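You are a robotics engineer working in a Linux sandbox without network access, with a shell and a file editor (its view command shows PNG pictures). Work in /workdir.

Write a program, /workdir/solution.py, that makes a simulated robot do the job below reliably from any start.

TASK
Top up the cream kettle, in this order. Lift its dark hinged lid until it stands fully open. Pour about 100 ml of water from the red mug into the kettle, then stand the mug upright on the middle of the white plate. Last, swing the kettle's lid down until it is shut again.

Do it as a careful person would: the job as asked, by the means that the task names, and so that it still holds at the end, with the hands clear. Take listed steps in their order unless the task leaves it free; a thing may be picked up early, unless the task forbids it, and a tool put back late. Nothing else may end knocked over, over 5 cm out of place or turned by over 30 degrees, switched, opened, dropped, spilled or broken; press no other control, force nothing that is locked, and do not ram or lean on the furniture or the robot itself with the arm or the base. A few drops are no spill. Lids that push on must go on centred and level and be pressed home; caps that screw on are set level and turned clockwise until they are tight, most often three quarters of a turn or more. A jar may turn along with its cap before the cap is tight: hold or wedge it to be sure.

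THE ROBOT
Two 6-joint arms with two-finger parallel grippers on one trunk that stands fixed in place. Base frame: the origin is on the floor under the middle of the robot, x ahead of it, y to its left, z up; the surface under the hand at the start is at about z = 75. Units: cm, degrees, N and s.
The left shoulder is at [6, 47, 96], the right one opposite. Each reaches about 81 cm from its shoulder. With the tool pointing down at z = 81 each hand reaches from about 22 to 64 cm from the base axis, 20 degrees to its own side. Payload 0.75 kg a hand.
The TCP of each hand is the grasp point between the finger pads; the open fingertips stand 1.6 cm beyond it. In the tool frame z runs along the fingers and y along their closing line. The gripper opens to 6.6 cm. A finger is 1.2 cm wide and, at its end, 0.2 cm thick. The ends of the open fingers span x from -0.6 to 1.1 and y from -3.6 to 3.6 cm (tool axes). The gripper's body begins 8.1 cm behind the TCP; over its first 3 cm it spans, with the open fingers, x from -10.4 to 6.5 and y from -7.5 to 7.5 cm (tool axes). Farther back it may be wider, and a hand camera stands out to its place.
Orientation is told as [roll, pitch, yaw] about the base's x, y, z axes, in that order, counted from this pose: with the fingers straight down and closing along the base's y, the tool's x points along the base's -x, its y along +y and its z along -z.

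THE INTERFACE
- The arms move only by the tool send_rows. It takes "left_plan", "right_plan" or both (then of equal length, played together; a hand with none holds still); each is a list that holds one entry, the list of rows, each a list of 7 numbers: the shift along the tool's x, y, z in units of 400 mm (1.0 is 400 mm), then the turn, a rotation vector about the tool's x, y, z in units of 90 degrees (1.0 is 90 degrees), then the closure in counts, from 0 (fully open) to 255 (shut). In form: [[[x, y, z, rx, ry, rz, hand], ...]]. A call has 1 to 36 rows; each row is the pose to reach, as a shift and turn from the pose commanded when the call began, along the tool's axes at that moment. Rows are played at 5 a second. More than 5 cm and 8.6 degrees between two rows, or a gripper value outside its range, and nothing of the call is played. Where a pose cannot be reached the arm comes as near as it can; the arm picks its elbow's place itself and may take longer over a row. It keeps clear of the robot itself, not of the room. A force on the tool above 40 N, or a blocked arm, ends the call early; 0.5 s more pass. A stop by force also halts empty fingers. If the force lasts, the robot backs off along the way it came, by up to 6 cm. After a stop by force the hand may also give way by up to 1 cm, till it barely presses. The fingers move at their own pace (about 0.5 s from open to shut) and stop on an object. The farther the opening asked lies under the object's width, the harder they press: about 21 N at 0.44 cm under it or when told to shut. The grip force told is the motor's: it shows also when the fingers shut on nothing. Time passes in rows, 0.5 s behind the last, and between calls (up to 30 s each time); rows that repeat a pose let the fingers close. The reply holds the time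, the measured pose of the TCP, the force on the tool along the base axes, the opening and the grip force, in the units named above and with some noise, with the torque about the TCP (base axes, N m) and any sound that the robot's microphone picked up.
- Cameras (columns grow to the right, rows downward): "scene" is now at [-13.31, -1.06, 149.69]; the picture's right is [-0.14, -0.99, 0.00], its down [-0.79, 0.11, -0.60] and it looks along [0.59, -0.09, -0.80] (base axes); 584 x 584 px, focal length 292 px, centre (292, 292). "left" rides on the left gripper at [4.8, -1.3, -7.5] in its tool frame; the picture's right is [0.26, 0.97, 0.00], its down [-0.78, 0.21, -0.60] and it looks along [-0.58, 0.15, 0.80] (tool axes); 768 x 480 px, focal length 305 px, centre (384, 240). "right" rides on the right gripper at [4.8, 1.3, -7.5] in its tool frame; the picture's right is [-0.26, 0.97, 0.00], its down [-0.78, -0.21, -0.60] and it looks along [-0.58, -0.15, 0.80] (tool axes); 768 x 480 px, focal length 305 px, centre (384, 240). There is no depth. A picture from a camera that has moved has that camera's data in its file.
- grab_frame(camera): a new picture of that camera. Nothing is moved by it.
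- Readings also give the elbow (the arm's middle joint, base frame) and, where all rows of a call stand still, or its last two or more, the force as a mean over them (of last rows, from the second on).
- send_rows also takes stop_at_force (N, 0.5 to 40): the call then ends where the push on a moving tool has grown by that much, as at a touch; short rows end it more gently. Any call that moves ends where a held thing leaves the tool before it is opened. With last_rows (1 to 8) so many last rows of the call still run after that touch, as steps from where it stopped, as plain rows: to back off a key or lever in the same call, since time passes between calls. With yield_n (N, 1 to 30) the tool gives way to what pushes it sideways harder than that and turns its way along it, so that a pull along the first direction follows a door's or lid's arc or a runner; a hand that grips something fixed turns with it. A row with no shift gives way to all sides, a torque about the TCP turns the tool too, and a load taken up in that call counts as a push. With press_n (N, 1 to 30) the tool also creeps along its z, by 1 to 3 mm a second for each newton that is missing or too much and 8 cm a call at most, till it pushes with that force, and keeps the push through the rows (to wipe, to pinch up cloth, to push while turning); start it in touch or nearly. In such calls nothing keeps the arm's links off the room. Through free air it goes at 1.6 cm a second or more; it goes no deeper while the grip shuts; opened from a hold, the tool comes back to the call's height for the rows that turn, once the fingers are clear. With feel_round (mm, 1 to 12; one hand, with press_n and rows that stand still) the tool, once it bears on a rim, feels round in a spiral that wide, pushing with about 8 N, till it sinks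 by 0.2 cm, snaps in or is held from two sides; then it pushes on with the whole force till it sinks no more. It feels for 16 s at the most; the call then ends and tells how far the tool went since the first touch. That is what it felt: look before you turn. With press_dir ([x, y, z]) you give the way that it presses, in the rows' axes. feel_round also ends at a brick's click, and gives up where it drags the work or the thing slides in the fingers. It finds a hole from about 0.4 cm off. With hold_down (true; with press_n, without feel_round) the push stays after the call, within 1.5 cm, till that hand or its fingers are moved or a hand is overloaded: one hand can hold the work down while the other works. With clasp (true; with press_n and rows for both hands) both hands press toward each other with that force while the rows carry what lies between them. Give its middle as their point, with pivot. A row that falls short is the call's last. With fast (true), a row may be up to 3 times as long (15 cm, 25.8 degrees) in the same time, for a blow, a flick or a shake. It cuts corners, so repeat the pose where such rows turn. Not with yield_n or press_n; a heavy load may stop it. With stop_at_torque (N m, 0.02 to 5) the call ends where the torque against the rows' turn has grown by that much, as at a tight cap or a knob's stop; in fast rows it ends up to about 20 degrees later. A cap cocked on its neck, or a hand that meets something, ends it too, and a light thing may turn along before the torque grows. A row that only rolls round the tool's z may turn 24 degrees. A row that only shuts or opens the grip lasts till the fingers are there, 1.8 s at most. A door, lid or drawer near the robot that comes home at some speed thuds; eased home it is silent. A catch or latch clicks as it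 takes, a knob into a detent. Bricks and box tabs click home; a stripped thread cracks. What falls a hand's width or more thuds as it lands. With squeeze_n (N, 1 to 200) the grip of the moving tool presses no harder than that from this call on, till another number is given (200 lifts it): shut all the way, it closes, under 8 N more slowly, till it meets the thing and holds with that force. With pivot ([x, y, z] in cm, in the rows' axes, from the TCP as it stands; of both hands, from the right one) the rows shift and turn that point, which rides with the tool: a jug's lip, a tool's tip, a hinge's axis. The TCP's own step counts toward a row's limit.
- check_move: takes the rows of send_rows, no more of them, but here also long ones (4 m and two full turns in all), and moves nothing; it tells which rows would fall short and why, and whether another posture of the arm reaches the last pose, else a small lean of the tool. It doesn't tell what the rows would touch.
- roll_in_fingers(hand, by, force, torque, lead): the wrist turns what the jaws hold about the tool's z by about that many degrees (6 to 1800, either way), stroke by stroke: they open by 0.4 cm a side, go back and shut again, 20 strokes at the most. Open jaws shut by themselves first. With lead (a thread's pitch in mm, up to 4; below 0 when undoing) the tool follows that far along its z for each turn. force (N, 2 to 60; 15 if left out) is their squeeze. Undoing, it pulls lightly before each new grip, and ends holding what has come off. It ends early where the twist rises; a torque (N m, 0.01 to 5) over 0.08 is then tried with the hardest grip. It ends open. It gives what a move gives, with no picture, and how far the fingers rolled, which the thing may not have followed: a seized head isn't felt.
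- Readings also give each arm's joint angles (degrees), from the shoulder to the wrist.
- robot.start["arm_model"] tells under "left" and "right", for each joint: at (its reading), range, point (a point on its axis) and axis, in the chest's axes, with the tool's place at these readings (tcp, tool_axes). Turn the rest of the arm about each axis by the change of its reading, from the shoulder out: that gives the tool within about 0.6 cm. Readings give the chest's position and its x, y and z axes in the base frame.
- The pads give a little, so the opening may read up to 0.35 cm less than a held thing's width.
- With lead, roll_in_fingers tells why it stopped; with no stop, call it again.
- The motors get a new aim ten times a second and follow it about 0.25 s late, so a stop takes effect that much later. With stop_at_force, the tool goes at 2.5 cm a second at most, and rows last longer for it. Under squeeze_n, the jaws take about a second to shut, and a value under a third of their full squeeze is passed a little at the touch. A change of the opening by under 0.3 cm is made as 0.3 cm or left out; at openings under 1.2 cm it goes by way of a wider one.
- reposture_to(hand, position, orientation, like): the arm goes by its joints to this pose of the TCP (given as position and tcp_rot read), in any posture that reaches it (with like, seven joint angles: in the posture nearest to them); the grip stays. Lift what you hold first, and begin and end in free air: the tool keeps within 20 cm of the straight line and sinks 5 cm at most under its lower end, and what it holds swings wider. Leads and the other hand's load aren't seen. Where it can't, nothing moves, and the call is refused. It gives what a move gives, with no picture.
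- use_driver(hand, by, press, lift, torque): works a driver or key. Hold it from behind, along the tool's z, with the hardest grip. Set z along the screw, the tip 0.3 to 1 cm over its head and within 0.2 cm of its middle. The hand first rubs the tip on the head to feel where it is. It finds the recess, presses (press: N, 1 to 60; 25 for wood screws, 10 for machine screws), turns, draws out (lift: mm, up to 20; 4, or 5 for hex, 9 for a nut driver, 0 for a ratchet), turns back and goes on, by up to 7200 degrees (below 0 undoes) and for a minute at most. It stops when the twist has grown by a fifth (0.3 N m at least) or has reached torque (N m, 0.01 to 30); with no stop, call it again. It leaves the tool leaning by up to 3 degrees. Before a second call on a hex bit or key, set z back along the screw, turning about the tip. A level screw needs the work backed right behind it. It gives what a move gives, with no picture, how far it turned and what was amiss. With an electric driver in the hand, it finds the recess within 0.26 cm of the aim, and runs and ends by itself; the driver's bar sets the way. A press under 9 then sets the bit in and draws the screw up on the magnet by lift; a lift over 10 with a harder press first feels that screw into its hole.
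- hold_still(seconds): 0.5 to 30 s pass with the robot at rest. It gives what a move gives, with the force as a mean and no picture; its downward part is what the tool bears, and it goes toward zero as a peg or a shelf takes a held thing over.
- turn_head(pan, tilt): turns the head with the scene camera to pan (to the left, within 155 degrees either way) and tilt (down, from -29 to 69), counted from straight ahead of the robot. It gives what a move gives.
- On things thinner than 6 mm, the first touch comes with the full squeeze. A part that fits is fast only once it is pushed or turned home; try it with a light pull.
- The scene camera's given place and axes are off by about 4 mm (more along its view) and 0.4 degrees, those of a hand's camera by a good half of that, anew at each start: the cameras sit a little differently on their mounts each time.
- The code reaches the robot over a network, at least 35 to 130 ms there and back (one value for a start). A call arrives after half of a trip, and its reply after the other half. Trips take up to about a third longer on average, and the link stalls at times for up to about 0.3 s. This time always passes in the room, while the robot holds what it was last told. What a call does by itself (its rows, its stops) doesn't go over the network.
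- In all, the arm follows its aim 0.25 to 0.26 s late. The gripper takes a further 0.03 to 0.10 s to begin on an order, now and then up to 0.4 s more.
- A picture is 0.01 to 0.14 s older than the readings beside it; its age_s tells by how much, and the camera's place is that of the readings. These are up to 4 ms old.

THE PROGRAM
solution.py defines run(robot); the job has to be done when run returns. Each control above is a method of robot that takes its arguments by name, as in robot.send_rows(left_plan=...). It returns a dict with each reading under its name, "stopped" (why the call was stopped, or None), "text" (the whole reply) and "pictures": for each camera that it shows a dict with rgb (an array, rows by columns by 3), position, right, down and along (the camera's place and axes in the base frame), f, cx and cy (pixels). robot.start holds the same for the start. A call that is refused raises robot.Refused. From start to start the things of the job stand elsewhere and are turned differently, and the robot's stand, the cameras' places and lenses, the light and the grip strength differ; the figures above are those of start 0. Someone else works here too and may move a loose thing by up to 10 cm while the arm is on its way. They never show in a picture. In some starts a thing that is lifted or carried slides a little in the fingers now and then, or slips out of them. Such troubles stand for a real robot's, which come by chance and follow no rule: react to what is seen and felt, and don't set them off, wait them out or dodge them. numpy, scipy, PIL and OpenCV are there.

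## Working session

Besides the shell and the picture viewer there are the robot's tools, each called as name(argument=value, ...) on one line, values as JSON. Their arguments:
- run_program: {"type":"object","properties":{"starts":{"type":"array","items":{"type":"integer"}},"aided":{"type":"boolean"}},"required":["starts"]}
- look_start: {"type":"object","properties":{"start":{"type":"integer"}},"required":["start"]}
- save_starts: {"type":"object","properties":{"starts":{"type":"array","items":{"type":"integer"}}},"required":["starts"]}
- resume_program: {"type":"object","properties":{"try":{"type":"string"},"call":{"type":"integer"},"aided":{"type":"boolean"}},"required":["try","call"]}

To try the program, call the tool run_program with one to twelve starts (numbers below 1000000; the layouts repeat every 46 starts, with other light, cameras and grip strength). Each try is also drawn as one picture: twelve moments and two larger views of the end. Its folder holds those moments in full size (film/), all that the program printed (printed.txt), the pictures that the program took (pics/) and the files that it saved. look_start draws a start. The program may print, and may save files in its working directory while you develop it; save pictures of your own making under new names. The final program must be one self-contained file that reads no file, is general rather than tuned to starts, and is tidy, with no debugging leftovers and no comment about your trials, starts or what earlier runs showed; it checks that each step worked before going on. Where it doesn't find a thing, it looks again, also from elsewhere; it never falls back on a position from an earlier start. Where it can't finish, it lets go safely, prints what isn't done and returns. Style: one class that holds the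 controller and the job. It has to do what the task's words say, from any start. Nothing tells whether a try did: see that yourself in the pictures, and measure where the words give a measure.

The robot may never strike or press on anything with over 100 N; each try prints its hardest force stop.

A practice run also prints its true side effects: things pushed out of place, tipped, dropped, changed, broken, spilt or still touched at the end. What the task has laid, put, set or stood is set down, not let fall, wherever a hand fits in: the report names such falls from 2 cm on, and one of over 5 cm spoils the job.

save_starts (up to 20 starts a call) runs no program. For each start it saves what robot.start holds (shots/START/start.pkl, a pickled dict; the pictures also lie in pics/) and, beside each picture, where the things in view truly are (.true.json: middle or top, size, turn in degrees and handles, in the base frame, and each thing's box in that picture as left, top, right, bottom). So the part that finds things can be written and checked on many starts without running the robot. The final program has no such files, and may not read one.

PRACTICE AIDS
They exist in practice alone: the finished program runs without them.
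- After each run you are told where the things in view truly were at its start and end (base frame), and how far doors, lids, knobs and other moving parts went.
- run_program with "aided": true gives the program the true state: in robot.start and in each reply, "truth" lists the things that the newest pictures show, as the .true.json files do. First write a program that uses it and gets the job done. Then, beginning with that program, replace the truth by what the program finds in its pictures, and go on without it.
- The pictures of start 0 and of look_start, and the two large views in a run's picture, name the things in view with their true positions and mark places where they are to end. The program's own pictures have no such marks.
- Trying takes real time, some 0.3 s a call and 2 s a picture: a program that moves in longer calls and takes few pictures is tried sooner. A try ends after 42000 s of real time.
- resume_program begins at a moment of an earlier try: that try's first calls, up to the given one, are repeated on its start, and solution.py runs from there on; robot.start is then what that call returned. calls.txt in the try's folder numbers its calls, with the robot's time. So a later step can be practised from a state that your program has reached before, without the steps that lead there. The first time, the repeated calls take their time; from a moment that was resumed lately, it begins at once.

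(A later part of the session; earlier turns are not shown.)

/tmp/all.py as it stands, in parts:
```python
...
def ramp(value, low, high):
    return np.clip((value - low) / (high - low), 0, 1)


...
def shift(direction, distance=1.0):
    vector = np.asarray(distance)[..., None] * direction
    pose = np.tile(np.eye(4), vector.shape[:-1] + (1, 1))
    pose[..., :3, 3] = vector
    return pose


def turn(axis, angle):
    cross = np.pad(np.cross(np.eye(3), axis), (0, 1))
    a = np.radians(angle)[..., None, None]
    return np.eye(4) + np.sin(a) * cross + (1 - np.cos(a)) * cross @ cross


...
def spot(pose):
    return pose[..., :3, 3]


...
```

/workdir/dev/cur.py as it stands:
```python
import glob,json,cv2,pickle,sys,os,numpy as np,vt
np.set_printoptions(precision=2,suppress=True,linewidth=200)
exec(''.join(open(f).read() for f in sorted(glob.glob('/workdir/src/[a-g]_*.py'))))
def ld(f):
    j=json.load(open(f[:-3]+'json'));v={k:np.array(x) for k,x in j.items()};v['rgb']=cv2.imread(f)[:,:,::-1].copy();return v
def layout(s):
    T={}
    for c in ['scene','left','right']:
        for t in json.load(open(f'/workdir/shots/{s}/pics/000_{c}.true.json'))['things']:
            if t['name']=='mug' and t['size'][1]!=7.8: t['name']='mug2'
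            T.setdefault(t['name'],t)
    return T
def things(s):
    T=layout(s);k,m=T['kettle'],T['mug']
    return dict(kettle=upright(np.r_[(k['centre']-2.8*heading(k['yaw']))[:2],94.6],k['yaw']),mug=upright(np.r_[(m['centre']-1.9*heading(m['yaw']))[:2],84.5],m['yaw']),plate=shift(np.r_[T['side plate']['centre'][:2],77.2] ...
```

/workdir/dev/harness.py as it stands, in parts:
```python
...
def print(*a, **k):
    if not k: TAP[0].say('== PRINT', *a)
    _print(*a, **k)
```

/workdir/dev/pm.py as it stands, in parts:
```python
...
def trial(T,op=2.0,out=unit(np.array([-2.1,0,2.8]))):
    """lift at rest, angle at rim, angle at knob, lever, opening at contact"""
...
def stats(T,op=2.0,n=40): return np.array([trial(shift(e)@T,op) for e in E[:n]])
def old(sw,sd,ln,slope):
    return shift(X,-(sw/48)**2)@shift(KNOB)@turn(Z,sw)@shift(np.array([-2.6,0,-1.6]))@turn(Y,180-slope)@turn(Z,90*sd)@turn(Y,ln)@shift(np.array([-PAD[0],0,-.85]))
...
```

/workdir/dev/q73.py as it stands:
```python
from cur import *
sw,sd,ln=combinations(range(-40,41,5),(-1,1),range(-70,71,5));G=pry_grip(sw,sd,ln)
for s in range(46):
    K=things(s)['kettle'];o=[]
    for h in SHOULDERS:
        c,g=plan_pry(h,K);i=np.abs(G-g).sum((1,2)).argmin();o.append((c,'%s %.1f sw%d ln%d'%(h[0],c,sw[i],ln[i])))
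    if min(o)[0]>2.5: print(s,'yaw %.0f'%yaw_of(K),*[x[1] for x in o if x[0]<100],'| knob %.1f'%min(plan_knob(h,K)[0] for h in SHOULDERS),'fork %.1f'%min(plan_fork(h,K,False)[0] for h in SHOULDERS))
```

```bash
cd /workdir/dev; time python3 q73.py; cat kl.py; cat q41.py; cat harness.py; cat sm.sh
```

```text
2 yaw 112 l 4.4 sw-25 ln50 r 5.4 sw5 ln60 | knob 0.3 fork inf
3 yaw 146 l 15.3 sw40 ln70 r 6.6 sw-20 ln-60 | knob 0.4 fork inf
7 yaw 109 l 2.9 sw-20 ln45 | knob 0.2 fork inf
10 yaw -173 l 6.7 sw35 ln55 | knob 0.9 fork inf
18 yaw 115 l 6.7 sw-35 ln55 r 2.9 sw-5 ln50 | knob 0.6 fork inf
34 yaw 175 l 4.6 sw25 ln50 | knob 0.1 fork inf
36 yaw 162 l 6.5 sw35 ln55 | knob 0.5 fork inf
37 yaw 154 l 7.0 sw-35 ln55 | knob 0.8 fork inf
45 yaw 158 l 7.2 sw35 ln55 | knob 0.6 fork inf
# kl.py RUN : lid-related calls with the tool's pad relative to the true knob, in the lid's frame
from hv import *
for run in sys.argv[1:]:
    L=vt.log(run);T={};print('##',run);prev=None
    for n,(t,r) in enumerate(L):
        for x in r.get('truth') or []: T[x['name']]=x
        if n==0: continue
        J=r['job'];K=true_kettle(T);lid=T['kettle lid']['now']
        now=(*spot(K)[:2],yaw_of(K));moved=prev is not None and (length(np.subtract(now[:2],prev[:2]))>.25 or abs(wrap(now[2]-prev[2]))>1.5);prev=now
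        h=[h for h in SHOULDERS if h+'_plan' in r['args']]
        if not h: continue
        h=h[0]
        if not(moved or any(w in t for w in('swing_by_knob>move','knob>pinch','unlatch>grip','unlatch>move','fork>move','shut_lid>move'))): continue
        tool=tool_of(h,joints_of(h,toolof({'last':r},h))+J['offsets'][h]);B=J['things']['kettle']
        pad=place(invert(B@lid_pose(lid))@tool,PAD[None])[0]-KNOB
        print(n,t[-22:],h[0],'lid',lid,'K',np.round(now,1),T['kettle']['tilt'],'bel',(spot(B)-spot(K)).round(1),round(wrap(yaw_of(B)-now[2])),'pad',pad.round(1),'w',r[h+'_gripper_width'],'F',np.round(r[h+'_force']).astype(int),r.get('heard') or '','STOP' if r['stopped'] else '')
# pry: believed hand error before / after the spread in the kettle frame, and the lid
from hv import *
import pickle
np.set_printoptions(precision=1,suppress=True,linewidth=230)
for f in sorted(sum((glob.glob(f'/workdir/runs/{p}*/log.pkl') for p in sys.argv[1:]),[])):
    L=pickle.load(open(f,'rb'));T={}
    for n,(t,x) in enumerate(L):
        for y in x.get('truth') or []: T[y['name']]=y
        x['T']=dict(T)
    for n,(t,x) in enumerate(L):
        if not t.endswith('unlatch>grip'): continue
        h=[h for h in SHOULDERS if h+'_plan' in x['args']][0];J=x['job'];K=J['things']['kettle'];g=invert(K)@J['aimed'][h]
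        sw,sd,ln=combinations(range(-40,41,5),(-1,1),range(-70,71,5));G=pry_grip(sw,sd,ln);i=np.abs(G[:,:3,:3]-g[:3,:3]).sum((1,2)).argmin()
        e=[spot(invert(K)@tool_of(h,joints_of(h,toolof({'last':y},h))+J['offsets'][h]))-spot(g) for y in(L[n-1][1],x)]
        KT=true_kettle(L[n-1][1]['T']);m=n+1
        while 'let_go' not in L[m][0] and m<len(L)-1: m+=1
        print(f.split('/')[-2],h[0],'sw %d sd %d ln %d'%(sw[i],sd[i],ln[i]),'before',e[0],'after',e[1],'Kerr',spot(invert(KT)@K),'%.0f'%wrap(yaw_of(K)-yaw_of(KT)),'w',x[h+'_gripper_width'],'lid',x['T']['kettle lid']['now'],L[m][1]['T']['kettle lid']['now'],'lev',m-n-1)


import pickle, sys, time, traceback
np.set_printoptions(precision=2, suppress=True, linewidth=220)
class Tap:
    """Wraps the robot: logs every call with the truth."""
    def __init__(s, robot):
        s.r = robot; s.start = robot.start; s.Refused = robot.Refused; s.log = []; s.T = {}; s.f = open('dev.txt', 'w'); s.n = 0; s.np = 0; s.job = None
        s.take(robot.start, 'start')
    def take(s, rep, tag):
        for t in rep.get('truth') or []:
            if t['name'] == 'mug' and abs(t['size'][1] - 7.8) > .05: continue
            s.T[t['name']] = t
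        rep = dict(rep)
        if s.job is not None:
            j = s.job; rep['job'] = dict(things={k: v.copy() for k, v in j.things.items()}, mug_in_tool=j.mug_in_tool, holder=j.holder, lid_angle=j.lid_angle, offsets=dict(j.offsets), camera_shift=dict(j.camera_shift), calibrated=set(j.calibrated), commanded=dict(j.commanded), aimed=dict(j.aimed))
        s.log.append((tag, rep))
    def say(s, *a): print(*a, file=s.f)
    def truth(s):
        T = s.T
        if not all(k in T for k in ('kettle lid', 'kettle', 'mug')): return ''
        return f"| lid {T['kettle lid']['now']} K {T['kettle']['centre']} {T['kettle']['yaw']} {T['kettle']['tilt']} M {T['mug']['centre']} {T['mug']['yaw']} {T['mug']['tilt']}".replace(', ', ',')
    def __getattr__(s, name):
        def call(**kw):
            st = [f.name for f in traceback.extract_stack()[:-1]]
            st = [n for n in st[st.index('dev_run') + 1:] if n not in ('send', '<genexpr>', '<lambda>', 'picture', 'run', 'attempt')]
            tag = '>'.join(st[-3:])
            rep = getattr(s.r, name)(**kw); s.n += 1; s.take(rep, tag); s.log[-1][1]['args'] = kw
            if name == 'grab_frame':
                s.say(s.n, tag, 'PIC', s.np, kw['camera']); s.np += 1
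            else:
                s.np += len(rep.get('pictures') or {})
                h = 'right' if 'right_plan' in kw else 'left' if 'left_plan' in kw else (s.job and s.job.holder) or 'left'
                ex = {k: v for k, v in rep.items() if not k.startswith(('left', 'right', 'chest', 'head')) and k not in ('text', 'truth', 'pictures', 'time_s', 'stops so far') and v is not None}
                err = np.array(rep[h + '_position']) - spot(s.job.aimed[h])
                s.say(s.n, tag, h[0], 't', rep['time_s'], np.round(rep[h + '_position'], 1), 'e', np.round(err, 1), 'F', np.round(rep[h + '_force']).astype(int), 'w', rep[h + '_gripper_width'], s.truth(), ex or '')
            return rep
        return call
    def true(s, name):
        T = s.T
        if name == 'mug': return upright(np.r_[(T['mug']['centre'] - 1.9 * heading(T['mug']['yaw']))[:2], T['mug']['centre'][2] + 4.75], T['mug']['yaw'])
        if name == 'kettle': return upright(np.r_[(T['kettle']['centre'] - 2.8 * heading(T['kettle']['yaw']))[:2], 94.6], T['kettle']['yaw'])
        return shift(np.r_[T['side plate']['centre'][:2], 77.2])
def dev_run(robot, make, body):
    tap = Tap(robot); TAP[:] = [tap]; t0 = time.process_time()
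    try:
        job = make(tap); tap.job = job; body(job, tap)
    except Exception:
        tap.say(traceback.format_exc()); print(traceback.format_exc()[-200:])
    finally:
        tap.say('cpu', time.process_time() - t0); tap.f.close()
        P = [p for _, r in tap.log for p in (r.get('pictures') or {}).values()]
        for i in range(0, len(P), 30): pickle.dump([p.pop('rgb') for p in P[i:i + 30]], open('rgb%02d.pkl' % (i // 30), 'wb'))
        pickle.dump(tap.log, open('log.pkl', 'wb'))
def fmt(p): return f'{spot(p)} {twist_of(p)}'

class Dev(KettleJob):
    holder = property(lambda s: s.worker if s.mug_in_tool is not None else None)
    def sighting(s, hand, name, view):
        LAST.clear(); p = super().sighting(hand, name, view); t = s.robot
        t.say('     sight', name, None if p is None else (f'{spot(p) - spot(t.true(name))} {twist_of(p @ invert(t.true(name))).round(1)}' if t.T else spot(p)), 'share %.2f' % max(LAST)); return p
    def calibrate(s, hand):
        if hand in s.calibrated: return
        super().calibrate(hand); s.robot.say('== CAL', hand, s.offsets[hand], s.camera_shift[hand])
    def see_hold(s):
        LAST.clear()
        try: v = super().see_hold()
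        finally:
            t = s.robot; m = s.held_mug()
            t.say('== hold', spot(invert(s.mug_in_tool))[2].round(1), np.degrees(np.arcsin(s.mug_in_tool[:2, 2])).round(1), 'w', s.width(s.worker), 'tilt %.1f' % tilt_of(m), 'sh %.2f' % max(LAST),
              *((t.T['mug']['tilt'], 'err', (place(m, np.array([[1.9, 0, -4.75]]))[0] - t.T['mug']['centre']).round(1)) if t.T else ()))
        return v
    def gauge(s, hand):
        DEP.clear(); v = super().gauge(hand); s.robot.say('== gauge %.0f' % v, np.array(DEP)); return v
    def survey(s):
        super().survey(); s.robot.say('== survey lid', s.lid_angle, *[f'{k} {spot(v).round(1)} {yaw_of(v):.0f} q{FOUND[k]["quality"]:.2f}' for k, v in s.things.items() if k in FOUND])
    def confirm(s, name):
        BARE.clear()
        try: super().confirm(name)
        finally: s.robot.say('== confirm', name, np.array(BARE))
LAST, DEP, BARE, FOUND, TAP = [], [], [], {}, []
def _spy(name, note):
    f = globals()[name]
    def g(*a, **k):
        r = f(*a, **k); note(r, *a); return r
    globals()[name] = g
_spy('fit_edges', lambda r, *a: LAST.append(r[1])); _spy('water_depth', lambda r, *a: DEP.append(r)); _spy('bare_share', lambda r, *a: BARE.append(r)); _spy('find_things', lambda r, *a: FOUND.update(r))
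_spy('best_plan', lambda r, plans, why: TAP[0].say('== plan', why, '%.1f' % min(p[0] for p in plans), *[getattr(x, '__name__', x) for x in r if np.ndim(x) < 2]))
_print = print
def print(*a, **k):
    if not k: TAP[0].say('== PRINT', *a)
    _print(*a, **k)
#!/bin/bash
# sm.sh RUNPREFIX [regex]: summary lines
cd /workdir/runs; for r in $1*; do echo "## $r"; grep -E "^==|Error" $r/dev.txt | grep -E "${2:-.}" | sed -E 's/^== //; s/ +/ /g; s/\[ /[/g; s/\. / /g' | cut -c1-170; done
real	0m3.678s
user	0m3.604s
sys	0m0.267s
```

```bash
cd /workdir/dev; python3 kl.py 051_start36 | head -90
```

```text
Traceback (most recent call last):
  File "/workdir/dev/kl.py", line 4, in <module>
    L=vt.log(run);T={};print('##',run);prev=None
  File "/workdir/dev/vt.py", line 25, in log
    L=pickle.load(open(f'/workdir/runs/{run}/log.pkl','rb'));R=[a for f in sorted(glob.glob(f'/workdir/runs/{run}/rgb*.pkl')) for a in pickle.load(open(f,'rb'))]
                  ~~~~^^^^^^^^^^^^^^^^^^^^^^^^^^^^^^^^^^^^^
FileNotFoundError: [Errno 2] No such file or directory: '/workdir/runs/051_start36/log.pkl'
```

```bash
cd /workdir/dev; python3 q41.py 043 045 046 050 054 055 056 057 2>&1 | cut -c1-220; python3 kl.py 054_start36 054_start45 043_start102 | cut -c1-200
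```

```text
043_start102 l sw 40 sd 1 ln 50 before [-0.3 -0.   0.6] after [0.1 0.5 1. ] Kerr [-0.6 -0.  -0. ] 2 w 4.61 lid 0.0 0.0 lev 0
043_start102 l sw 40 sd 1 ln 45 before [0.1 0.  0.2] after [0.4 0.5 1. ] Kerr [-1.  -0.3  0.1] 1 w 4.63 lid -0.0 -0.0 lev 0
043_start102 l sw 40 sd 1 ln 45 before [-0.1  0.2  0.4] after [-0.1  0.3  1.1] Kerr [-0.5 -0.1 -0. ] -0 w 4.63 lid 3.9 3.7 lev 0
043_start107 r sw 0 sd -1 ln 0 before [0.1 0.1 0.1] after [0.2 0.  1. ] Kerr [ 0.8  0.7 -0.3] -0 w 4.44 lid 12.5 2.1 lev 0
043_start113 r sw 0 sd -1 ln 35 before [0.2 0.1 0.1] after [ 0.  -0.1  1.1] Kerr [ 0.2 -0.4 -0.4] 3 w 4.52 lid 12.8 2.9 lev 0
043_start73 l sw 0 sd 1 ln 0 before [0. 0. 0.] after [ 0.2 -0.1  1. ] Kerr [-0.2  0.5 -0.1] 2 w 4.62 lid 10.5 2.9 lev 0
043_start74 l sw 0 sd -1 ln 0 before [0.1 0.1 0.1] after [0.2 0.1 0.9] Kerr [-0.3  0.4  0.2] 0 w 4.62 lid 7.9 2.8 lev 0
043_start76 l sw -10 sd -1 ln 35 before [0.1 0.  0. ] after [ 0.1 -0.   1. ] Kerr [ 0.3 -0.1  0.2] -2 w 4.73 lid 9.8 2.9 lev 0
043_start78 l sw 10 sd 1 ln 35 before [-0.1 -0.2  0. ] after [-0.1 -0.2  1. ] Kerr [-0.3  0.3 -0. ] 2 w 4.79 lid 9.3 2.8 lev 0
043_start79 l sw 0 sd -1 ln 0 before [ 0.   0.  -0.1] after [0.1 0.2 0.9] Kerr [-0.3 -1.   0.1] -3 w 4.5 lid 8.3 2.9 lev 0
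045_start102 l sw 35 sd 1 ln 55 before [-0.1 -0.   0.3] after [0.1 0.1 0.5] Kerr [-0.6 -0.2 -0.1] 1 w 3.38 lid 0.4 2.6 lev 1
045_start102 l sw 40 sd 1 ln 55 before [-0.   0.   0.4] after [0.1 0.1 0.4] Kerr [-0.6 -0.1 -0.1] 1 w 3.24 lid 0.2 2.4 lev 1
045_start102 l sw 35 sd 1 ln 55 before [-0.1  0.2  0.3] after [-0.   0.3  0.5] Kerr [-0.6 -0.1 -0.1] 1 w 3.0 lid 0.2 2.6 lev 1
045_start102 l sw 35 sd 1 ln 55 before [-0.2  0.2  0.3] after [-0.4 -0.1  0.3] Kerr [-0.6 -0.1 -0.2] 1 w 4.78 lid 2.9 2.7 lev 0
046_start56 l sw 35 sd 1 ln 55 before [-0.2  0.   0.1] after [-0.1  0.3  0.4] Kerr [-0.8 -0.9 -0. ] 0 w 3.18 lid 0.2 2.3 lev 1
046_start56 l sw 40 sd 1 ln 55 before [-0.   0.1  0.4] after [0.  0.3 0.4] Kerr [-0.8 -0.9 -0.1] 0 w 3.25 lid 0.2 2.8 lev 1
046_start56 l sw 40 sd 1 ln 55 before [-0.1  0.   0.3] after [0.1 0.2 0.4] Kerr [-0.8 -0.9 -0.1] -0 w 3.29 lid 0.2 2.6 lev 1
046_start56 l sw 40 sd 1 ln 55 before [-0.1 -0.   0.3] after [-0.2 -0.2  0.5] Kerr [-0.8 -0.9 -0.1] 1 w 4.76 lid 2.9 2.8 lev 0
050_start103 l sw 0 sd -1 ln 0 before [-0.1  0.  -0.1] after [ 0.4 -0.1  1. ] Kerr [-1.3  1.   0.1] 1 w 4.54 lid 8.6 2.9 lev 0
050_start120 l sw 0 sd -1 ln 0 before [ 0.   0.1 -0.1] after [0.3 0.1 1. ] Kerr [-0.1  0.1 -0.1] 3 w 4.55 lid 13.6 2.9 lev 0
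050_start125 l sw 0 sd -1 ln 0 before [ 0.1 -0.1  0. ] after [0.3 0.2 1. ] Kerr [-0.5 -0.7  0.1] -2 w 4.55 lid 9.9 2.9 lev 0
050_start92 r sw 0 sd 1 ln 0 before [ 0.  -0.1  0. ] after [ 0.5 -0.1  1.2] Kerr [-0.8  0.2 -0.2] 3 w 4.6 lid 10.9 2.9 lev 0
050_start95 r sw -25 sd -1 ln 55 before [-0.1 -0.   0. ] after [ 0.  -0.1  0.7] Kerr [-0.1  0.2 -0.3] 1 w 4.17 lid 6.5 2.0 lev 0
050_start99 l sw -15 sd -1 ln 50 before [ 0.  -0.1  0.1] after [-0.2  0.3  0.9] Kerr [-0.6  0.1 -0.1] -2 w 4.67 lid 7.6 2.9 lev 0
054_start36 l sw 35 sd 1 ln 55 before [-0.1  0.   0.4] after [-0.1 -0.1  0.4] Kerr [-0.8  0.1 -0.1] 0 w 4.74 lid 2.9 2.1 lev 0
054_start37 l sw 35 sd 1 ln 55 before [-0.1  0.1  0.2] after [-0.   0.1  0.3] Kerr [0.5 0.4 0. ] 2 w 3.23 lid 0.1 2.9 lev 1
054_start41 l sw -10 sd -1 ln 20 before [ 0.2  0.  -0. ] after [0.5 0.1 0.9] Kerr [-0.  -0.3  0.1] -2 w 4.38 lid 9.6 2.9 lev 0
054_start41 l sw -10 sd -1 ln 15 before [ 0.1  0.1 -0.1] after [0.2 0.3 0.6] Kerr [ 0.2 -0.5  0.1] 1 w 3.65 lid 6.6 2.9 lev 0
054_start41 l sw -10 sd -1 ln 20 before [ 0.1 -0.1 -0.1] after [0.3 0.1 0.6] Kerr [ 0.3 -0.5  0. ] 1 w 3.95 lid 9.6 2.2 lev 0
054_start45 l sw 40 sd 1 ln 55 before [-0.1 -0.2  0. ] after [-0.  -0.5  0.5] Kerr [-0.6 -1.   0.1] 0 w 4.74 lid 4.1 2.9 lev 0
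055_start133 l sw -10 sd -1 ln 20 before [ 0.1 -0.1 -0.9] after [ 0.4 -0.  -0. ] Kerr [-0.3 -0.   0.1] -2 w 4.18 lid 7.7 2.9 lev 0
055_start179 l sw -10 sd -1 ln 20 before [ 0.1 -0.  -0.8] after [-0.1  0.2  0. ] Kerr [-0.5  0.1  0.1] -1 w 4.75 lid 7.1 2.9 lev 0
055_start41 l sw -10 sd -1 ln 20 before [ 0.2  0.  -0.8] after [0.3 0.1 0.1] Kerr [ 0.  -0.3  0.1] -2 w 4.33 lid 9.3 2.9 lev 0
055_start87 l sw -10 sd -1 ln 20 before [ 0.1 -0.  -0.9] after [ 0.2  0.  -0.2] Kerr [-0.2 -0.3  0.1] -3 w 4.06 lid 6.8 2.9 lev 0
## 054_start36
37 open_lid>unlatch>grip l lid 2.9 K [ 53.  20. 163.] 0 bel [ 0.9 -0.2 -0.1] -1 pad [-2.8 -1.8 -1.6] w 4.74 F [-2  2  4]  
38 unlatch>let_go>grip l lid 2.1 K [ 53.1  19.7 161. ] 0 bel [ 0.7  0.1 -0.1] 1 pad [-2.9 -1.5 -1.6] w 2.14 F [-1  1  3]  
51 ing_by_knob>pinch>grip l lid 2.7 K [ 53.1  19.6 160. ] 0 bel [ 0.6 -0.3 -0. ] 1 pad [ 0.2 -0.  -0.4] w 2.14 F [-6  4  3]  
53 lid>swing_by_knob>move l lid 44.3 K [ 53.1  19.6 160. ] 0 bel [ 0.6 -0.3 -0. ] 1 pad [ 0.1 -0.1 -0.2] w 2.14 F [15 -8 -2]  
54 lid>swing_by_knob>move l lid 82.0 K [ 52.9  19.7 160. ] 1 bel [ 0.8 -0.4 -0. ] 1 pad [ 0.  -0.1  0.3] w 2.14 F [ 5 -2 11]  
189 ing_by_knob>pinch>grip l lid 82.0 K [ 53.   19.7 160. ] 0 bel [ 0.8 -0.1  0. ] -2 pad [-0.3  0.2  0.1] w 2.11 F [ 1 -2  2]  
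191 lid>swing_by_knob>move l lid 41.6 K [ 53.   19.7 160. ] 0 bel [ 0.8 -0.1  0. ] -2 pad [-0.   0.1 -0. ] w 2.14 F [-12   6   0]  
192 lid>swing_by_knob>move l lid 3.4 K [ 53.   19.7 160. ] 0 bel [ 0.8 -0.1  0. ] -2 pad [ 0.   0.  -0.4] w 2.11 F [-23  15  -3]  
213 shut_lid>move l lid -0.0 K [ 53.   19.7 160. ] 0 bel [ 0.5 -0.4 -0.1] 2 pad [-1.2 -2.5 -0.7] w 0.0 F [-12   5   9] click 
214 shut_lid>move l lid -0.0 K [ 53.   19.7 160. ] 0 bel [ 0.5 -0.4 -0.1] 2 pad [-1.1 -2.6  0.9] w 0.0 F [-9  4 -8]  
## 054_start45
35 open_lid>unlatch>grip l lid 4.1 K [ 52.9  18.3 159. ] 0 bel [0.9 0.9 0.1] -1 pad [-2.7 -2.3 -1.7] w 4.74 F [17 -2  0]  
50 ing_by_knob>pinch>grip l lid 2.5 K [ 52.9  18.3 159. ] 0 bel [ 0.8  0.7 -0.1] 0 pad [ 0.2 -0.1 -0.4] w 2.11 F [ 4 -2  6]  
52 lid>swing_by_knob>move l lid 44.6 K [ 52.9  18.3 159. ] 0 bel [ 0.8  0.7 -0.1] 0 pad [ 0.1 -0.  -0.1] w 2.15 F [14 -9  0]  
53 lid>swing_by_knob>move l lid 82.0 K [ 52.8  18.3 159. ] 1 bel [ 0.9  0.7 -0.1] 0 pad [-0.1 -0.   0.3] w 2.15 F [ 5 -5 12]  
211 ing_by_knob>pinch>grip l lid 81.9 K [ 52.8  18.3 159. ] 0 bel [0.8 1.  0.1] 1 pad [0.  0.1 0.2] w 2.26 F [ 6 -7 -3]  
213 lid>swing_by_knob>move l lid 39.8 K [ 52.8  18.3 159. ] 0 bel [0.8 1.  0.1] 1 pad [ 0.1  0.2 -0. ] w 2.29 F [-10   6   1]  
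214 lid>swing_by_knob>move l lid 2.6 K [ 52.8  18.3 159. ] 0 bel [0.8 1.  0.1] 1 pad [ 0.1  0.2 -0.2] w 2.29 F [-21  14   0]  
232 shut_lid>move l lid -0.0 K [ 52.8  18.3 159. ] 0 bel [ 0.8  0.8 -0. ] 1 pad [-1.3 -2.6 -0.8] w 0.0 F [-3  2 11] click 
233 shut_lid>move l lid -0.0 K [ 52.8  18.3 159. ] 0 bel [ 0.8  0.8 -0. ] 1 pad [-1.1 -2.8  0.3] w 0.0 F [-1  0 -6]  
## 043_start102
36 open_lid>unlatch>grip l lid 0.0 K [  61.9   19.1 -174. ] 0 bel [ 0.6  0.  -0. ] 3 pad [-2.5 -1.3 -0.5] w 4.61 F [-6  2 13]  
50 ing_by_knob>pinch>grip l lid 0.0 K [  61.9   19.2 -173. ] 0 bel [ 0.5  0.1 -0.3] 0 pad [ 0.4  0.  -0.1] w 2.23 F [-9  4  0]  
52 lid>swing_by_knob>move l lid -0.0 K [  60.4   18.1 -171. ] 0 bel [ 2.   1.2 -0.3] -2 pad [7.8 0.2 4.3] w 1.92 F [-1  1 -1]  STOP
75 open_lid>unlatch>grip l lid -0.0 K [  60.4   18.6 -174. ] 0 bel [0.9 0.  0.1] 4 pad [-2.2 -1.2 -0.5] w 4.63 F [-8  0  7]  
89 ing_by_knob>pinch>grip l lid -0.0 K [  60.4   18.7 -173. ] 0 bel [ 0.6  0.2 -0.3] -1 pad [0.1 0.2 0.4] w 2.26 F [ 0 -1  6]  
91 lid>swing_by_knob>move l lid -0.0 K [  60.2   19.3 -169. ] 0 bel [ 0.7 -0.4 -0.3] -5 pad [6.3 0.2 4.5] w 2.16 F [-2  2 -1]  STOP
113 open_lid>unlatch>grip l lid 3.9 K [  60.4   19.4 -170. ] 0 bel [ 0.4  0.2 -0. ] 1 pad [-2.9 -1.3 -1.1] w 4.63 F [ 6  1 12]  
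127 ing_by_knob>pinch>grip l lid 3.0 K [  60.3   19.5 -169. ] 0 bel [ 0.5  0.1 -0. ] -2 pad [ 0.   0.1 -0.1] w 2.16 F [-9  5  0]  
129 lid>swing_by_knob>move l lid 82.0 K [  60.2   19.5 -169. ] 1 bel [ 0.6  0.1 -0. ] -2 pad [-0.3  0.3  0.4] w 2.14 F [ 7 -5  8]  
263 ing_by_knob>pinch>grip l lid 80.6 K [  60.1   19.5 -171. ] 0 bel [ 0.8  0.3 -0.1] -2 pad [0.3 0.3 0.3] w 2.11 F [ 2 -4  3]  
265 lid>swing_by_knob>move l lid 2.8 K [  60.3   19.3 -171. ] 1 bel [ 0.6  0.5 -0.1] -2 pad [ 0.2  0.4 -0.4] w 2.16 F [-29  11   0]  
266 ng_by_knob>let_go>grip l lid 2.9 K [  59.9   19.3 -172. ] 0 bel [ 1.   0.5 -0.1] -1 pad [-0.2  0.1 -0.2] w 4.56 F [-5  3  2]  
286 shut_lid>move l lid 1.8 K [  59.9   19.3 -172. ] 0 bel [ 0.5  0.1 -0.1] 1 pad [-1.4 -2.4 -0.6] w 0.0 F [14 -4 15]  
287 shut_lid>move l lid -0.0 K [  59.9   19.3 -172. ] 0 bel [ 0.5  0.1 -0.1] 1 pad [-1.4 -2.3 -0.6] w 0.0 F [11 -1 16] click 
288 shut_lid>move l lid -0.0 K [  59.9   19.3 -172. ] 0 bel [ 0.5  0.1 -0.1] 1 pad [-1.1 -2.4  0.9] w 0.0 F [-1  0 -8]  
```

```bash
cd /workdir/dev; cat > q80.py <<'E'
from pm import *
import time
def pose(sw,ln,p):
    dx,dy,dz,slope=p
    return shift(np.array([dx,dy,dz]))@shift(KNOB)@turn(Z,sw)@shift(np.array([-2.6,0,-1.6]))@turn(Y,180-slope)@turn(Z,90)@turn(Y,ln)@shift(np.array([-PAD[0],0,-.85]))
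def score(T,op=2.0,n=24):
    S=stats(T,op,n);m=S[:,1:3].max(1)
    return (ramp(m,58,32)*ramp(np.abs(S[:,3]),2.5,5.5)*ramp(S[:,0],1.3,.6)*ramp(S[:,4],4.2,3.7)).mean()
if __name__=='__main__':
  from multiprocessing import Pool
  def go(a):
    sw,ln=a;rng=np.random.default_rng(0);p=np.array([-(sw/48)**2,0,0,38-14*ramp(ln,35,58)]);s0=s=score(pose(sw,ln,p));sg=np.array([.35,.35,.3,6])
    for it in range(70):
        q=p+rng.normal(0,1,4)*sg*(1 if it<40 else .5);t=score(pose(sw,ln,q))
        if t>s:p,s=q,t
    T=pose(sw,ln,p)
    return f'sw {sw} ln {ln} was {s0:.2f} now {s:.2f} p {p} wrist {spot(T@TO_WRIST).round(1)} {np.array(trial(T))}'
  t=time.time();score(old(35,1,55,26));print(time.time()-t)
  with Pool(2) as P:
    for r in P.imap(go,[(0,0),(10,35),(25,50),(35,55),(40,55),(25,65),(20,75),(30,70),(45,45),(55,40),(50,55),(15,85)]):print(r,flush=True)
E
time python3 q80.py
```

```text
0.04267263412475586
sw 0 ln 0 was 0.96 now 0.98 p [-0.25 -0.14  0.41 41.12] wrist [-18.1  -0.3  17.1] [ 0.   22.91 24.76  7.15  3.03]
sw 10 ln 35 was 0.93 now 0.96 p [-0.2  -0.41  0.52 35.02] wrist [-11.8 -14.5  15.4] [ 0.   27.09 22.84  7.04  3.01]
sw 25 ln 50 was 0.86 now 0.91 p [-0.17 -0.15  0.12 28.3 ] wrist [ -3.  -18.5  12.8] [ 0.3  31.95 28.28  6.74  2.82]
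sw 35 ln 55 was 0.23 now 0.57 p [-0.42  0.2   0.07 28.76] wrist [  1.1 -18.6  11.4] [ 0.5  39.78 37.18  6.69  2.77]
sw 40 ln 55 was 0.02 now 0.41 p [-0.83  0.32  0.4  32.94] wrist [  1.7 -18.6  11.3] [ 0.2  43.   37.93  6.58  2.75]
sw 25 ln 65 was 0.00 now 0.00 p [-0.27  0.    0.   24.  ] wrist [  0.6 -19.8   8.9] [ 0.5  73.52 28.87  6.46  2.86]
sw 20 ln 75 was 0.00 now 0.00 p [-0.17  0.    0.   24.  ] wrist [  0.7 -20.6   5.7] [ 0.9 90.  90.   0.   9. ]
sw 30 ln 70 was 0.00 now 0.00 p [-0.39  0.    0.   24.  ] wrist [  3.1 -19.7   7.3] [ 0.8 90.  90.   0.   9. ]
sw 45 ln 45 was 0.46 now 0.77 p [-0.84 -0.09  0.27 33.37] wrist [  0.6 -18.1  13.5] [ 0.3  28.04 34.42  6.45  3.07]
sw 55 ln 40 was 0.00 now 0.31 p [-0.98  0.12  0.12 29.23] wrist [  2.6 -16.1  14.9] [ 0.5  30.19 46.24  6.42  2.89]
sw 50 ln 55 was 0.00 now 0.00 p [-1.09  0.    0.   25.83] wrist [  5.5 -17.   11.6] [ 0.5  72.35 45.48  6.05  2.92]
sw 15 ln 85 was 0.00 now 0.00 p [-0.1  0.   0.  24. ] wrist [  0.5 -20.9   2.5] [ 1.2 90.  90.   0.   9. ]
real	0m15.796s
user	0m30.156s
sys	0m0.063s
```

```bash
cd /workdir/dev; cat > q81.py <<'E'
from q80 import *
from multiprocessing import Pool
def go(a):
    sw,ln,op=a;rng=np.random.default_rng(0);p=np.array([-min((sw/48)**2,1),0,.2,34]);s=score(pose(sw,ln,p),op,40);sg=np.array([.4,.5,.35,7])
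    for it in range(200):
        q=p+rng.normal(0,1,4)*sg*(1.2 if it<80 else .6 if it<140 else .3);t=score(pose(sw,ln,q),op,40)
        if t>s:p,s=q,t
    T=pose(sw,ln,p)
    return f'sw {sw} ln {ln} op {op} now {s:.2f} p {p} wrist {spot(T@TO_WRIST).round(1)} {np.array(trial(T,op))}'
if __name__=='__main__':
  with Pool(2) as P:
    for r in P.imap(go,[(a,b,op) for a,b in [(30,45),(30,55),(35,50),(40,45),(40,50),(45,40),(45,45),(45,50),(50,35),(50,40),(50,45),(55,30),(60,25),(60,35)] for op in(2.0,1.2)]):print(r,flush=True)
E
time python3 q81.py
```

```text
sw 30 ln 45 op 2.0 now 0.97 p [-0.47 -0.09  0.29 31.87] wrist [ -3.6 -18.1  13.7] [ 0.   31.56 23.86  6.53  2.81]
sw 30 ln 45 op 1.2 now 0.97 p [-0.6   0.14  0.3  34.42] wrist [ -4.2 -18.2  13.3] [ 0.1  30.63 25.33  6.68  2.82]
sw 30 ln 55 op 2.0 now 0.70 p [-0.4   0.15  0.15 28.56] wrist [ -0.5 -18.8  11.5] [ 0.3  36.63 31.49  6.7   2.7 ]
sw 30 ln 55 op 1.2 now 0.69 p [-0.87  0.91  0.01 32.19] wrist [ -1.6 -18.4  11. ] [ 0.3  39.36 29.71  6.67  2.21]
sw 35 ln 50 op 2.0 now 0.90 p [-0.54  0.01  0.35 30.32] wrist [ -0.5 -18.5  12.8] [ 0.2  32.81 33.34  6.64  2.96]
sw 35 ln 50 op 1.2 now 0.93 p [-0.79  0.58  0.16 34.58] wrist [ -1.4 -18.4  12.1] [ 0.3  32.12 29.86  6.63  2.55]
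sw 40 ln 45 op 2.0 now 0.95 p [-0.74  0.07  0.4  33.5 ] wrist [ -0.9 -18.2  13.6] [ 0.1  25.73 27.88  6.43  2.94]
sw 40 ln 45 op 1.2 now 0.90 p [-0.97 -0.16  0.26 35.66] wrist [ -1.5 -18.7  13.1] [ 0.1  28.57 28.35  6.43  3.02]
sw 40 ln 50 op 2.0 now 0.87 p [-0.77  0.18  0.35 32.68] wrist [  0.5 -18.4  12.5] [ 0.2  29.71 33.27  6.51  2.86]
sw 40 ln 50 op 1.2 now 0.83 p [-1.1   0.26  0.17 34.24] wrist [ -0.1 -18.5  12.1] [ 0.2  29.46 34.14  6.58  2.71]
sw 45 ln 40 op 2.0 now 0.86 p [-0.75 -0.09  0.26 32.75] wrist [ -0.7 -17.6  14.6] [ 0.3  16.64 30.93  6.36  3.11]
sw 45 ln 40 op 1.2 now 0.76 p [-0.99 -0.29  0.24 34.58] wrist [ -1.2 -18.1  14.3] [ 0.2  19.24 33.73  6.43  3.19]
sw 45 ln 45 op 2.0 now 0.79 p [-0.81 -0.    0.25 33.61] wrist [  0.6 -18.1  13.4] [ 0.3  20.25 31.96  6.38  3.  ]
sw 45 ln 45 op 1.2 now 0.71 p [-0.96 -0.18  0.08 34.46] wrist [  0.3 -18.4  13.1] [ 0.4  27.8  39.94  6.62  3.09]
sw 45 ln 50 op 2.0 now 0.54 p [-1.01  0.18  0.41 32.13] wrist [  2.  -18.   12.6] [ 0.2  41.94 43.56  6.52  2.89]
sw 45 ln 50 op 1.2 now 0.56 p [-1.12 -0.24  0.11 34.42] wrist [  1.5 -18.7  12. ] [ 0.3  40.29 43.36  6.66  3.03]
sw 50 ln 35 op 2.0 now 0.62 p [-0.9  -0.01  0.29 30.91] wrist [ -0.5 -16.5  15.8] [ 0.3  23.62 38.85  6.45  3.1 ]
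sw 50 ln 35 op 1.2 now 0.51 p [-1.21 -0.31  0.19 31.41] wrist [ -0.9 -16.9  15.6] [ 0.2  27.11 40.07  6.48  3.16]
sw 50 ln 40 op 2.0 now 0.55 p [-1.    0.06  0.35 31.3 ] wrist [  0.8 -16.9  14.9] [ 0.2  14.6  41.58  6.46  2.99]
sw 50 ln 40 op 1.2 now 0.49 p [-1.17 -0.43  0.14 33.24] wrist [  0.4 -17.8  14.4] [ 0.3  37.38 42.34  6.6   3.27]
sw 50 ln 45 op 2.0 now 0.43 p [-1.14  0.06  0.41 30.61] wrist [  2.2 -17.2  14. ] [ 0.1  29.88 42.7   6.4   2.88]
sw 50 ln 45 op 1.2 now 0.42 p [-1.27 -0.02  0.26 31.82] wrist [  1.9 -17.5  13.7] [ 0.2  36.12 45.74  6.61  2.94]
sw 55 ln 30 op 2.0 now 0.43 p [-0.97  0.04  0.11 28.25] wrist [ -0.3 -15.1  16.9] [ 0.5  34.58 42.73  6.44  3.06]
sw 55 ln 30 op 1.2 now 0.29 p [-1.12 -0.43 -0.1  31.66] wrist [ -0.9 -16.3  16.2] [ 0.6  39.73 45.76  6.55  3.38]
sw 60 ln 25 op 2.0 now 0.21 p [-1.35  0.34  0.26 25.65] wrist [ -0.5 -13.4  18.2] [ 0.3  36.89 52.6   6.66  2.9 ]
sw 60 ln 25 op 1.2 now 0.08 p [-1.44 -0.35  0.11 29.63] wrist [ -1.2 -15.1  17.4] [ 0.4  73.51 56.05  6.33  3.53]
sw 60 ln 35 op 2.0 now 0.21 p [-1.37  0.2   0.16 24.86] wrist [  2.7 -14.3  16.5] [ 0.3  35.93 48.52  6.36  2.66]
sw 60 ln 35 op 1.2 now 0.09 p [-1.51  0.42  0.43 25.82] wrist [  2.4 -14.3  16.7] [ 0.1  36.77 50.27  6.6   2.68]
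real	3m43.093s
user	6m48.151s
sys	0m0.134s
```

```bash
cd /workdir/dev; grep -l unlatch *.py; ls -t *.py | head -20 | tr '\n' ' '; echo; for f in $(grep -l "j.unlatch" *.py); do echo "# $f"; cat $f; done | tail -30; sed -n 25,50p ../runs/054_start36/dev.txt | cut -c1-150; grep -n "unlatch>grip" ../runs/0{43,54}_start*/dev.txt | cut -c1-80
```

```text
kl.py
q41.py
r12.py
r8.py
q81.py q80.py pm.py q73.py q72.py q71.py _e.py q70.py q69.py q68.py q67.py q66.py q65.py q64.py cur.py q63.py q62.py q61.py q60.py q59.py 
# r12.py

def body(j, tap):
    j.overview=j.picture('scene')
    j.park();j.survey()
    for i in range(4):
        j.attempt(j.unlatch);j.clicked=False
        tap.say('== LID',tap.T['kettle lid']['now'])
        if tap.T['kettle lid']['now']>1: j.attempt(j.shut_lid)
        j.lid_angle=0.0
# r8.py

def body(j, tap):
    global plan_pry
    j.overview=j.picture('scene');j.confirm=lambda n:None
    for out,sw,ln in ((0,40,55),(0,45,60),(-.3,40,55),(.5,30,65)):
        def plan_pry(h,k):
            G=np.array([shift(X,-out)@pry_grip(sw,s,l) for s in(-1,1) for l in (ln,-ln)]);c=strain(h,k@G);return c.min(),G[c.argmin()]
        j.lid_angle=0.
        try: j.unlatch()
        except RuntimeError as e:
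            print(e)
            if j.way_out: j.let_go()
        tap.say('== VAR',out,sw,ln,tap.truth()[:50])
        if tap.T['kettle lid']['now']>1:
            j.clicked=False;j.lid_angle=LID_AJAR;p=j.park;j.park=lambda:None;j.shut_lid();j.park=p
19 inspect>calibrate>calibrate PIC 6 left
     sight kettle [ 0.21 -0.25  0.32] [-1.5  2.3  1.6] share 0.93
20 visit>travel>move l t 54.1 [ 55.7  29.4 104.9] e [ 0.2 -0.1 -0. ] F [ 20 -10   5] w 6.59 | lid -0.0 K [50.5,21.0,84.8] 162.0 0 M [30.4,-4.2,79.7] 1
21 visit>travel>move l t 57.9 [ 47.9  21.5 103.5] e [-0.1 -0.1  0.3] F [13 -8  1] w 6.59 | lid -0.0 K [50.5,21.0,84.8] 162.0 0 M [30.4,-4.2,79.7] 131.
22 inspect>calibrate>calibrate PIC 7 left
     sight kettle [ 0.81  0.66 -0.49] [-1.9  2.2  1.6] share 0.78
== CAL left [-0.91 -0.26  0.63  1.65 -2.25  2.08] [-0.09 -0.1  -0.08]
23 prepare>inspect>visit PIC 8 left
24 visit>travel>move l t 64.3 [ 44.1  31.7 104.3] e [ 8.8  6.3 -0.6] F [-10   9  -6] w 6.59 | lid -0.0 K [50.5,21.0,84.8] 162.0 0 M [30.4,-4.2,79.7] 1
25 visit>travel>move l t 69.5 [ 35.   26.  104.8] e [-0.2  0.6 -0.1] F [-7  5 -5] w 6.59 | lid -0.0 K [50.5,21.0,84.8] 162.0 0 M [30.4,-4.2,79.7] 131.
26 visit>travel>move l t 75.1 [ 49.   20.8 104.1] e [-0.2  0.2  0.3] F [-17   8  -6] w 6.59 | lid -0.0 K [50.5,21.0,84.8] 162.0 0 M [30.4,-4.2,79.7] 1
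27 prepare>inspect>locate PIC 9 left
     sight kettle [ 0.68 -0.34 -0.11] [-0.1  0.1  0.3] share 0.81
== plan free the lid 6.6
28 reach>travel>move l t 82.3 [ 55.3  21.5 108.9] e [0.  0.6 1.1] F [-8  1  0] w 1.98 | lid -0.0 K [50.5,21.0,84.8] 162.0 0 M [30.4,-4.2,79.7] 131.0 0
29 reach>travel>move l t 84.3 [60.  20.6 99.3] e [-0.2  0.5  0.8] F [-25   4  -2] w 1.98 | lid -0.0 K [50.5,21.0,84.8] 162.0 0 M [30.4,-4.2,79.7] 131.
30 unlatch>reach>locate PIC 10 left
     sight kettle None share 0.47
31 reach>confirm>confirm PIC 11 scene
== confirm kettle [0.02 0.01]
32 reach>settle>move l t 86.3 [59.5 20.8 98. ] e [0.  0.4 0.6] F [30 -3  0] w 1.98 | lid -0.0 K [50.5,21.0,84.8] 162.0 0 M [30.4,-4.2,79.7] 131.0 0 
33 reach>settle>move l t 87.7 [58.3 21.1 96.6] e [0.1 0.4 0.8] F [27 -3 -3] w 1.98 | lid -0.0 K [50.5,21.0,84.8] 162.0 0 M [30.4,-4.2,79.7] 131.0 0 
34 reach>settle>move l t 88.8 [58.2 21.1 96.7] e [-0.1  0.4  0.9] F [15 -3 -4] w 2.02 | lid -0.0 K [50.5,21.0,84.8] 162.0 0 M [30.4,-4.2,79.7] 131.0 0
35 reach>settle>move l t 89.8 [58.2 21.3 96.7] e [-0.1  0.6  0.9] F [-21   2   0] w 1.98 | lid -0.0 K [50.5,21.0,84.8] 162.0 0 M [30.4,-4.2,79.7] 131.
36 reach>settle>move l t 90.8 [58.2 21.1 96.9] e [-0.   0.4  1.1] F [5 1 4] w 1.98 | lid -0.0 K [50.5,21.0,84.8] 162.0 0 M [30.4,-4.2,79.7] 131.0 0 
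37 open_lid>unlatch>grip l t 102.5 [58.4 21.3 96.9] e [0.1 0.6 1.1] F [-2  2  4] w 4.74 | lid 2.9 K [50.3,20.8,84.8] 163.0 0 M [30.4,-4.2,79.7] 131.0 
../runs/043_start102/dev.txt:48:36 open_lid>unlatch>grip l t 93.6 [65.8 21.6 96.
../runs/043_start102/dev.txt:97:75 open_lid>unlatch>grip l t 202.0 [64.4 20.9 96
../runs/043_start102/dev.txt:146:113 open_lid>unlatch>grip l t 301.6 [64.4 22.2 
../runs/043_start107/dev.txt:44:32 open_lid>unlatch>grip r t 101.8 [37.   6.1 96
../runs/043_start113/dev.txt:51:39 open_lid>unlatch>grip r t 123.2 [57.8  0.2 96
../runs/043_start73/dev.txt:43:31 open_lid>unlatch>grip l t 81.5 [41.3 20.9 97.3
../runs/043_start74/dev.txt:48:36 open_lid>unlatch>grip l t 101.0 [49.7 35.9 97.
../runs/043_start76/dev.txt:46:34 open_lid>unlatch>grip l t 81.8 [55.5 22.5 96.8
../runs/043_start78/dev.txt:42:30 open_lid>unlatch>grip l t 84.2 [51.4 38.3 97.6
../runs/043_start79/dev.txt:46:34 open_lid>unlatch>grip l t 86.2 [47.1 19.2 97.3
../runs/054_start36/dev.txt:50:37 open_lid>unlatch>grip l t 102.5 [58.4 21.3 96.
../runs/054_start37/dev.txt:51:38 open_lid>unlatch>grip l t 115.3 [58.  25.2 95.
../runs/054_start41/dev.txt:44:32 open_lid>unlatch>grip l t 97.5 [25.  44.4 96.9
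../runs/054_start41/dev.txt:63:45 open_lid>unlatch>grip l t 142.7 [25.  44.3 96.
../runs/054_start41/dev.txt:83:59 open_lid>unlatch>grip l t 194.1 [25.1 44.2 96.
../runs/054_start45/dev.txt:47:35 open_lid>unlatch>grip l t 106.0 [58.6 19.9 97.
```

```bash
cd /workdir/runs; ls 051_start36 056_start36 057_start36; grep -n "" 051_start36/calls.txt | sed -n 30,60p | cut -c1-160; cat 051_start36/printed.txt; df -h /workdir | tail -1
```

```text
051_start36:
calls.txt
film
film.png
pics
printed.txt
solution.py

056_start36:
calls.txt
film
film.png
peek.pkl
pics
printed.txt
solution.py

057_start36:
calls.txt
film
film.png
peek.pkl
pics
printed.txt
solution.py
30:30 83.8 s send_rows
31:31 83.8 s grab_frame
32:32 86.1 s send_rows
33:33 87.0 s send_rows
34:34 88.5 s send_rows
35:35 89.5 s send_rows
36:36 90.5 s send_rows
37:37 91.6 s send_rows
38:38 94.2 s send_rows
39:39 97.1 s send_rows
40:40 98.7 s send_rows
41:41 99.2 s grab_frame
42:42 101.9 s send_rows
43:43 107.5 s send_rows
44:44 107.5 s grab_frame
45:45 114.4 s send_rows
46:46 121.2 s send_rows
47:47 121.3 s grab_frame
48:48 123.5 s send_rows
49:49 125.1 s send_rows
50:50 127.5 s send_rows
51:51 128.9 s send_rows
52:52 133.9 s send_rows
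53:53 137.2 s send_rows
54:54 139.9 s send_rows
55:55 141.7 s send_rows
56:56 145.4 s send_rows
57:57 150.6 s send_rows
58:58 155.8 s send_rows
59:59 157.8 s send_rows
60:60 157.9 s grab_frame
trouble: the left arm was stopped: stopped in row 12 (left hand): the held thing left the tool; the commanded pose is now the measured one
trouble: the left arm was stopped: stopped in row 12 (left hand): the held thing left the tool; the commanded pose is now the measured one
trouble: the left arm was stopped: stopped in row 6 (left hand): the held thing left the tool; the commanded pose is now the measured one
poured about 105 ml
done
/dev/vda        252G   10G   72G  13% /
```

```bash
cd /workdir/runs; for r in 043_start102 045_start102 046_start56 054_start36 054_start37 054_start45 050_start95 050_start99; do echo $r $(grep -A1 "unlatch>reach>locate" $r/dev.txt | grep -oE "PIC [0-9]+|None|share.*" | tr '\n' ' '); done; python3 - <<'E'
import cv2,glob,numpy as np
fs=[glob.glob('/workdir/runs/054_start36/pics/*png'),glob.glob('/workdir/runs/051_start36/pics/*png')]
print(sorted(fs[0])[8:16],sorted(fs[1])[8:16])
E
```

```text
043_start102 PIC 10 share 0.68 PIC 17 share 0.62 PIC 24 None share 0.48
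045_start102 PIC 4 share 0.76 PIC 10 share 0.72 PIC 16 share 0.72 PIC 22 share 0.69
046_start56 PIC 4 share 0.66 PIC 10 share 0.68 PIC 16 share 0.65 PIC 22 share 0.65
054_start36 PIC 10 None share 0.47
054_start37 PIC 10 None share 0.46
054_start45 PIC 10 share 0.64
050_start95 PIC 10 None share 0.50
050_start99 PIC 10 share 0.98
['/workdir/runs/054_start36/pics/020_left.png', '/workdir/runs/054_start36/pics/024_left.png', '/workdir/runs/054_start36/pics/028_left.png', '/workdir/runs/054_start36/pics/029_left.png', '/workdir/runs/054_start36/pics/036_left.png', '/workdir/runs/054_start36/pics/040_left.png', '/workdir/runs/054_start36/pics/041_scene.png', '/workdir/runs/054_start36/pics/052_left.png'] ['/workdir/runs/051_start36/pics/020_left.png', '/workdir/runs/051_start36/pics/026_left.png', '/workdir/runs/051_start36/pics/030_left.png', '/workdir/runs/051_start36/pics/031_left.png', '/workdir/runs/051_start36/pics/038_left.png', '/workdir/runs/051_start36/pics/042_left.png', '/workdir/runs/051_start36/pics/054_left.png', '/workdir/runs/051_start36/pics/059_left.png']
```

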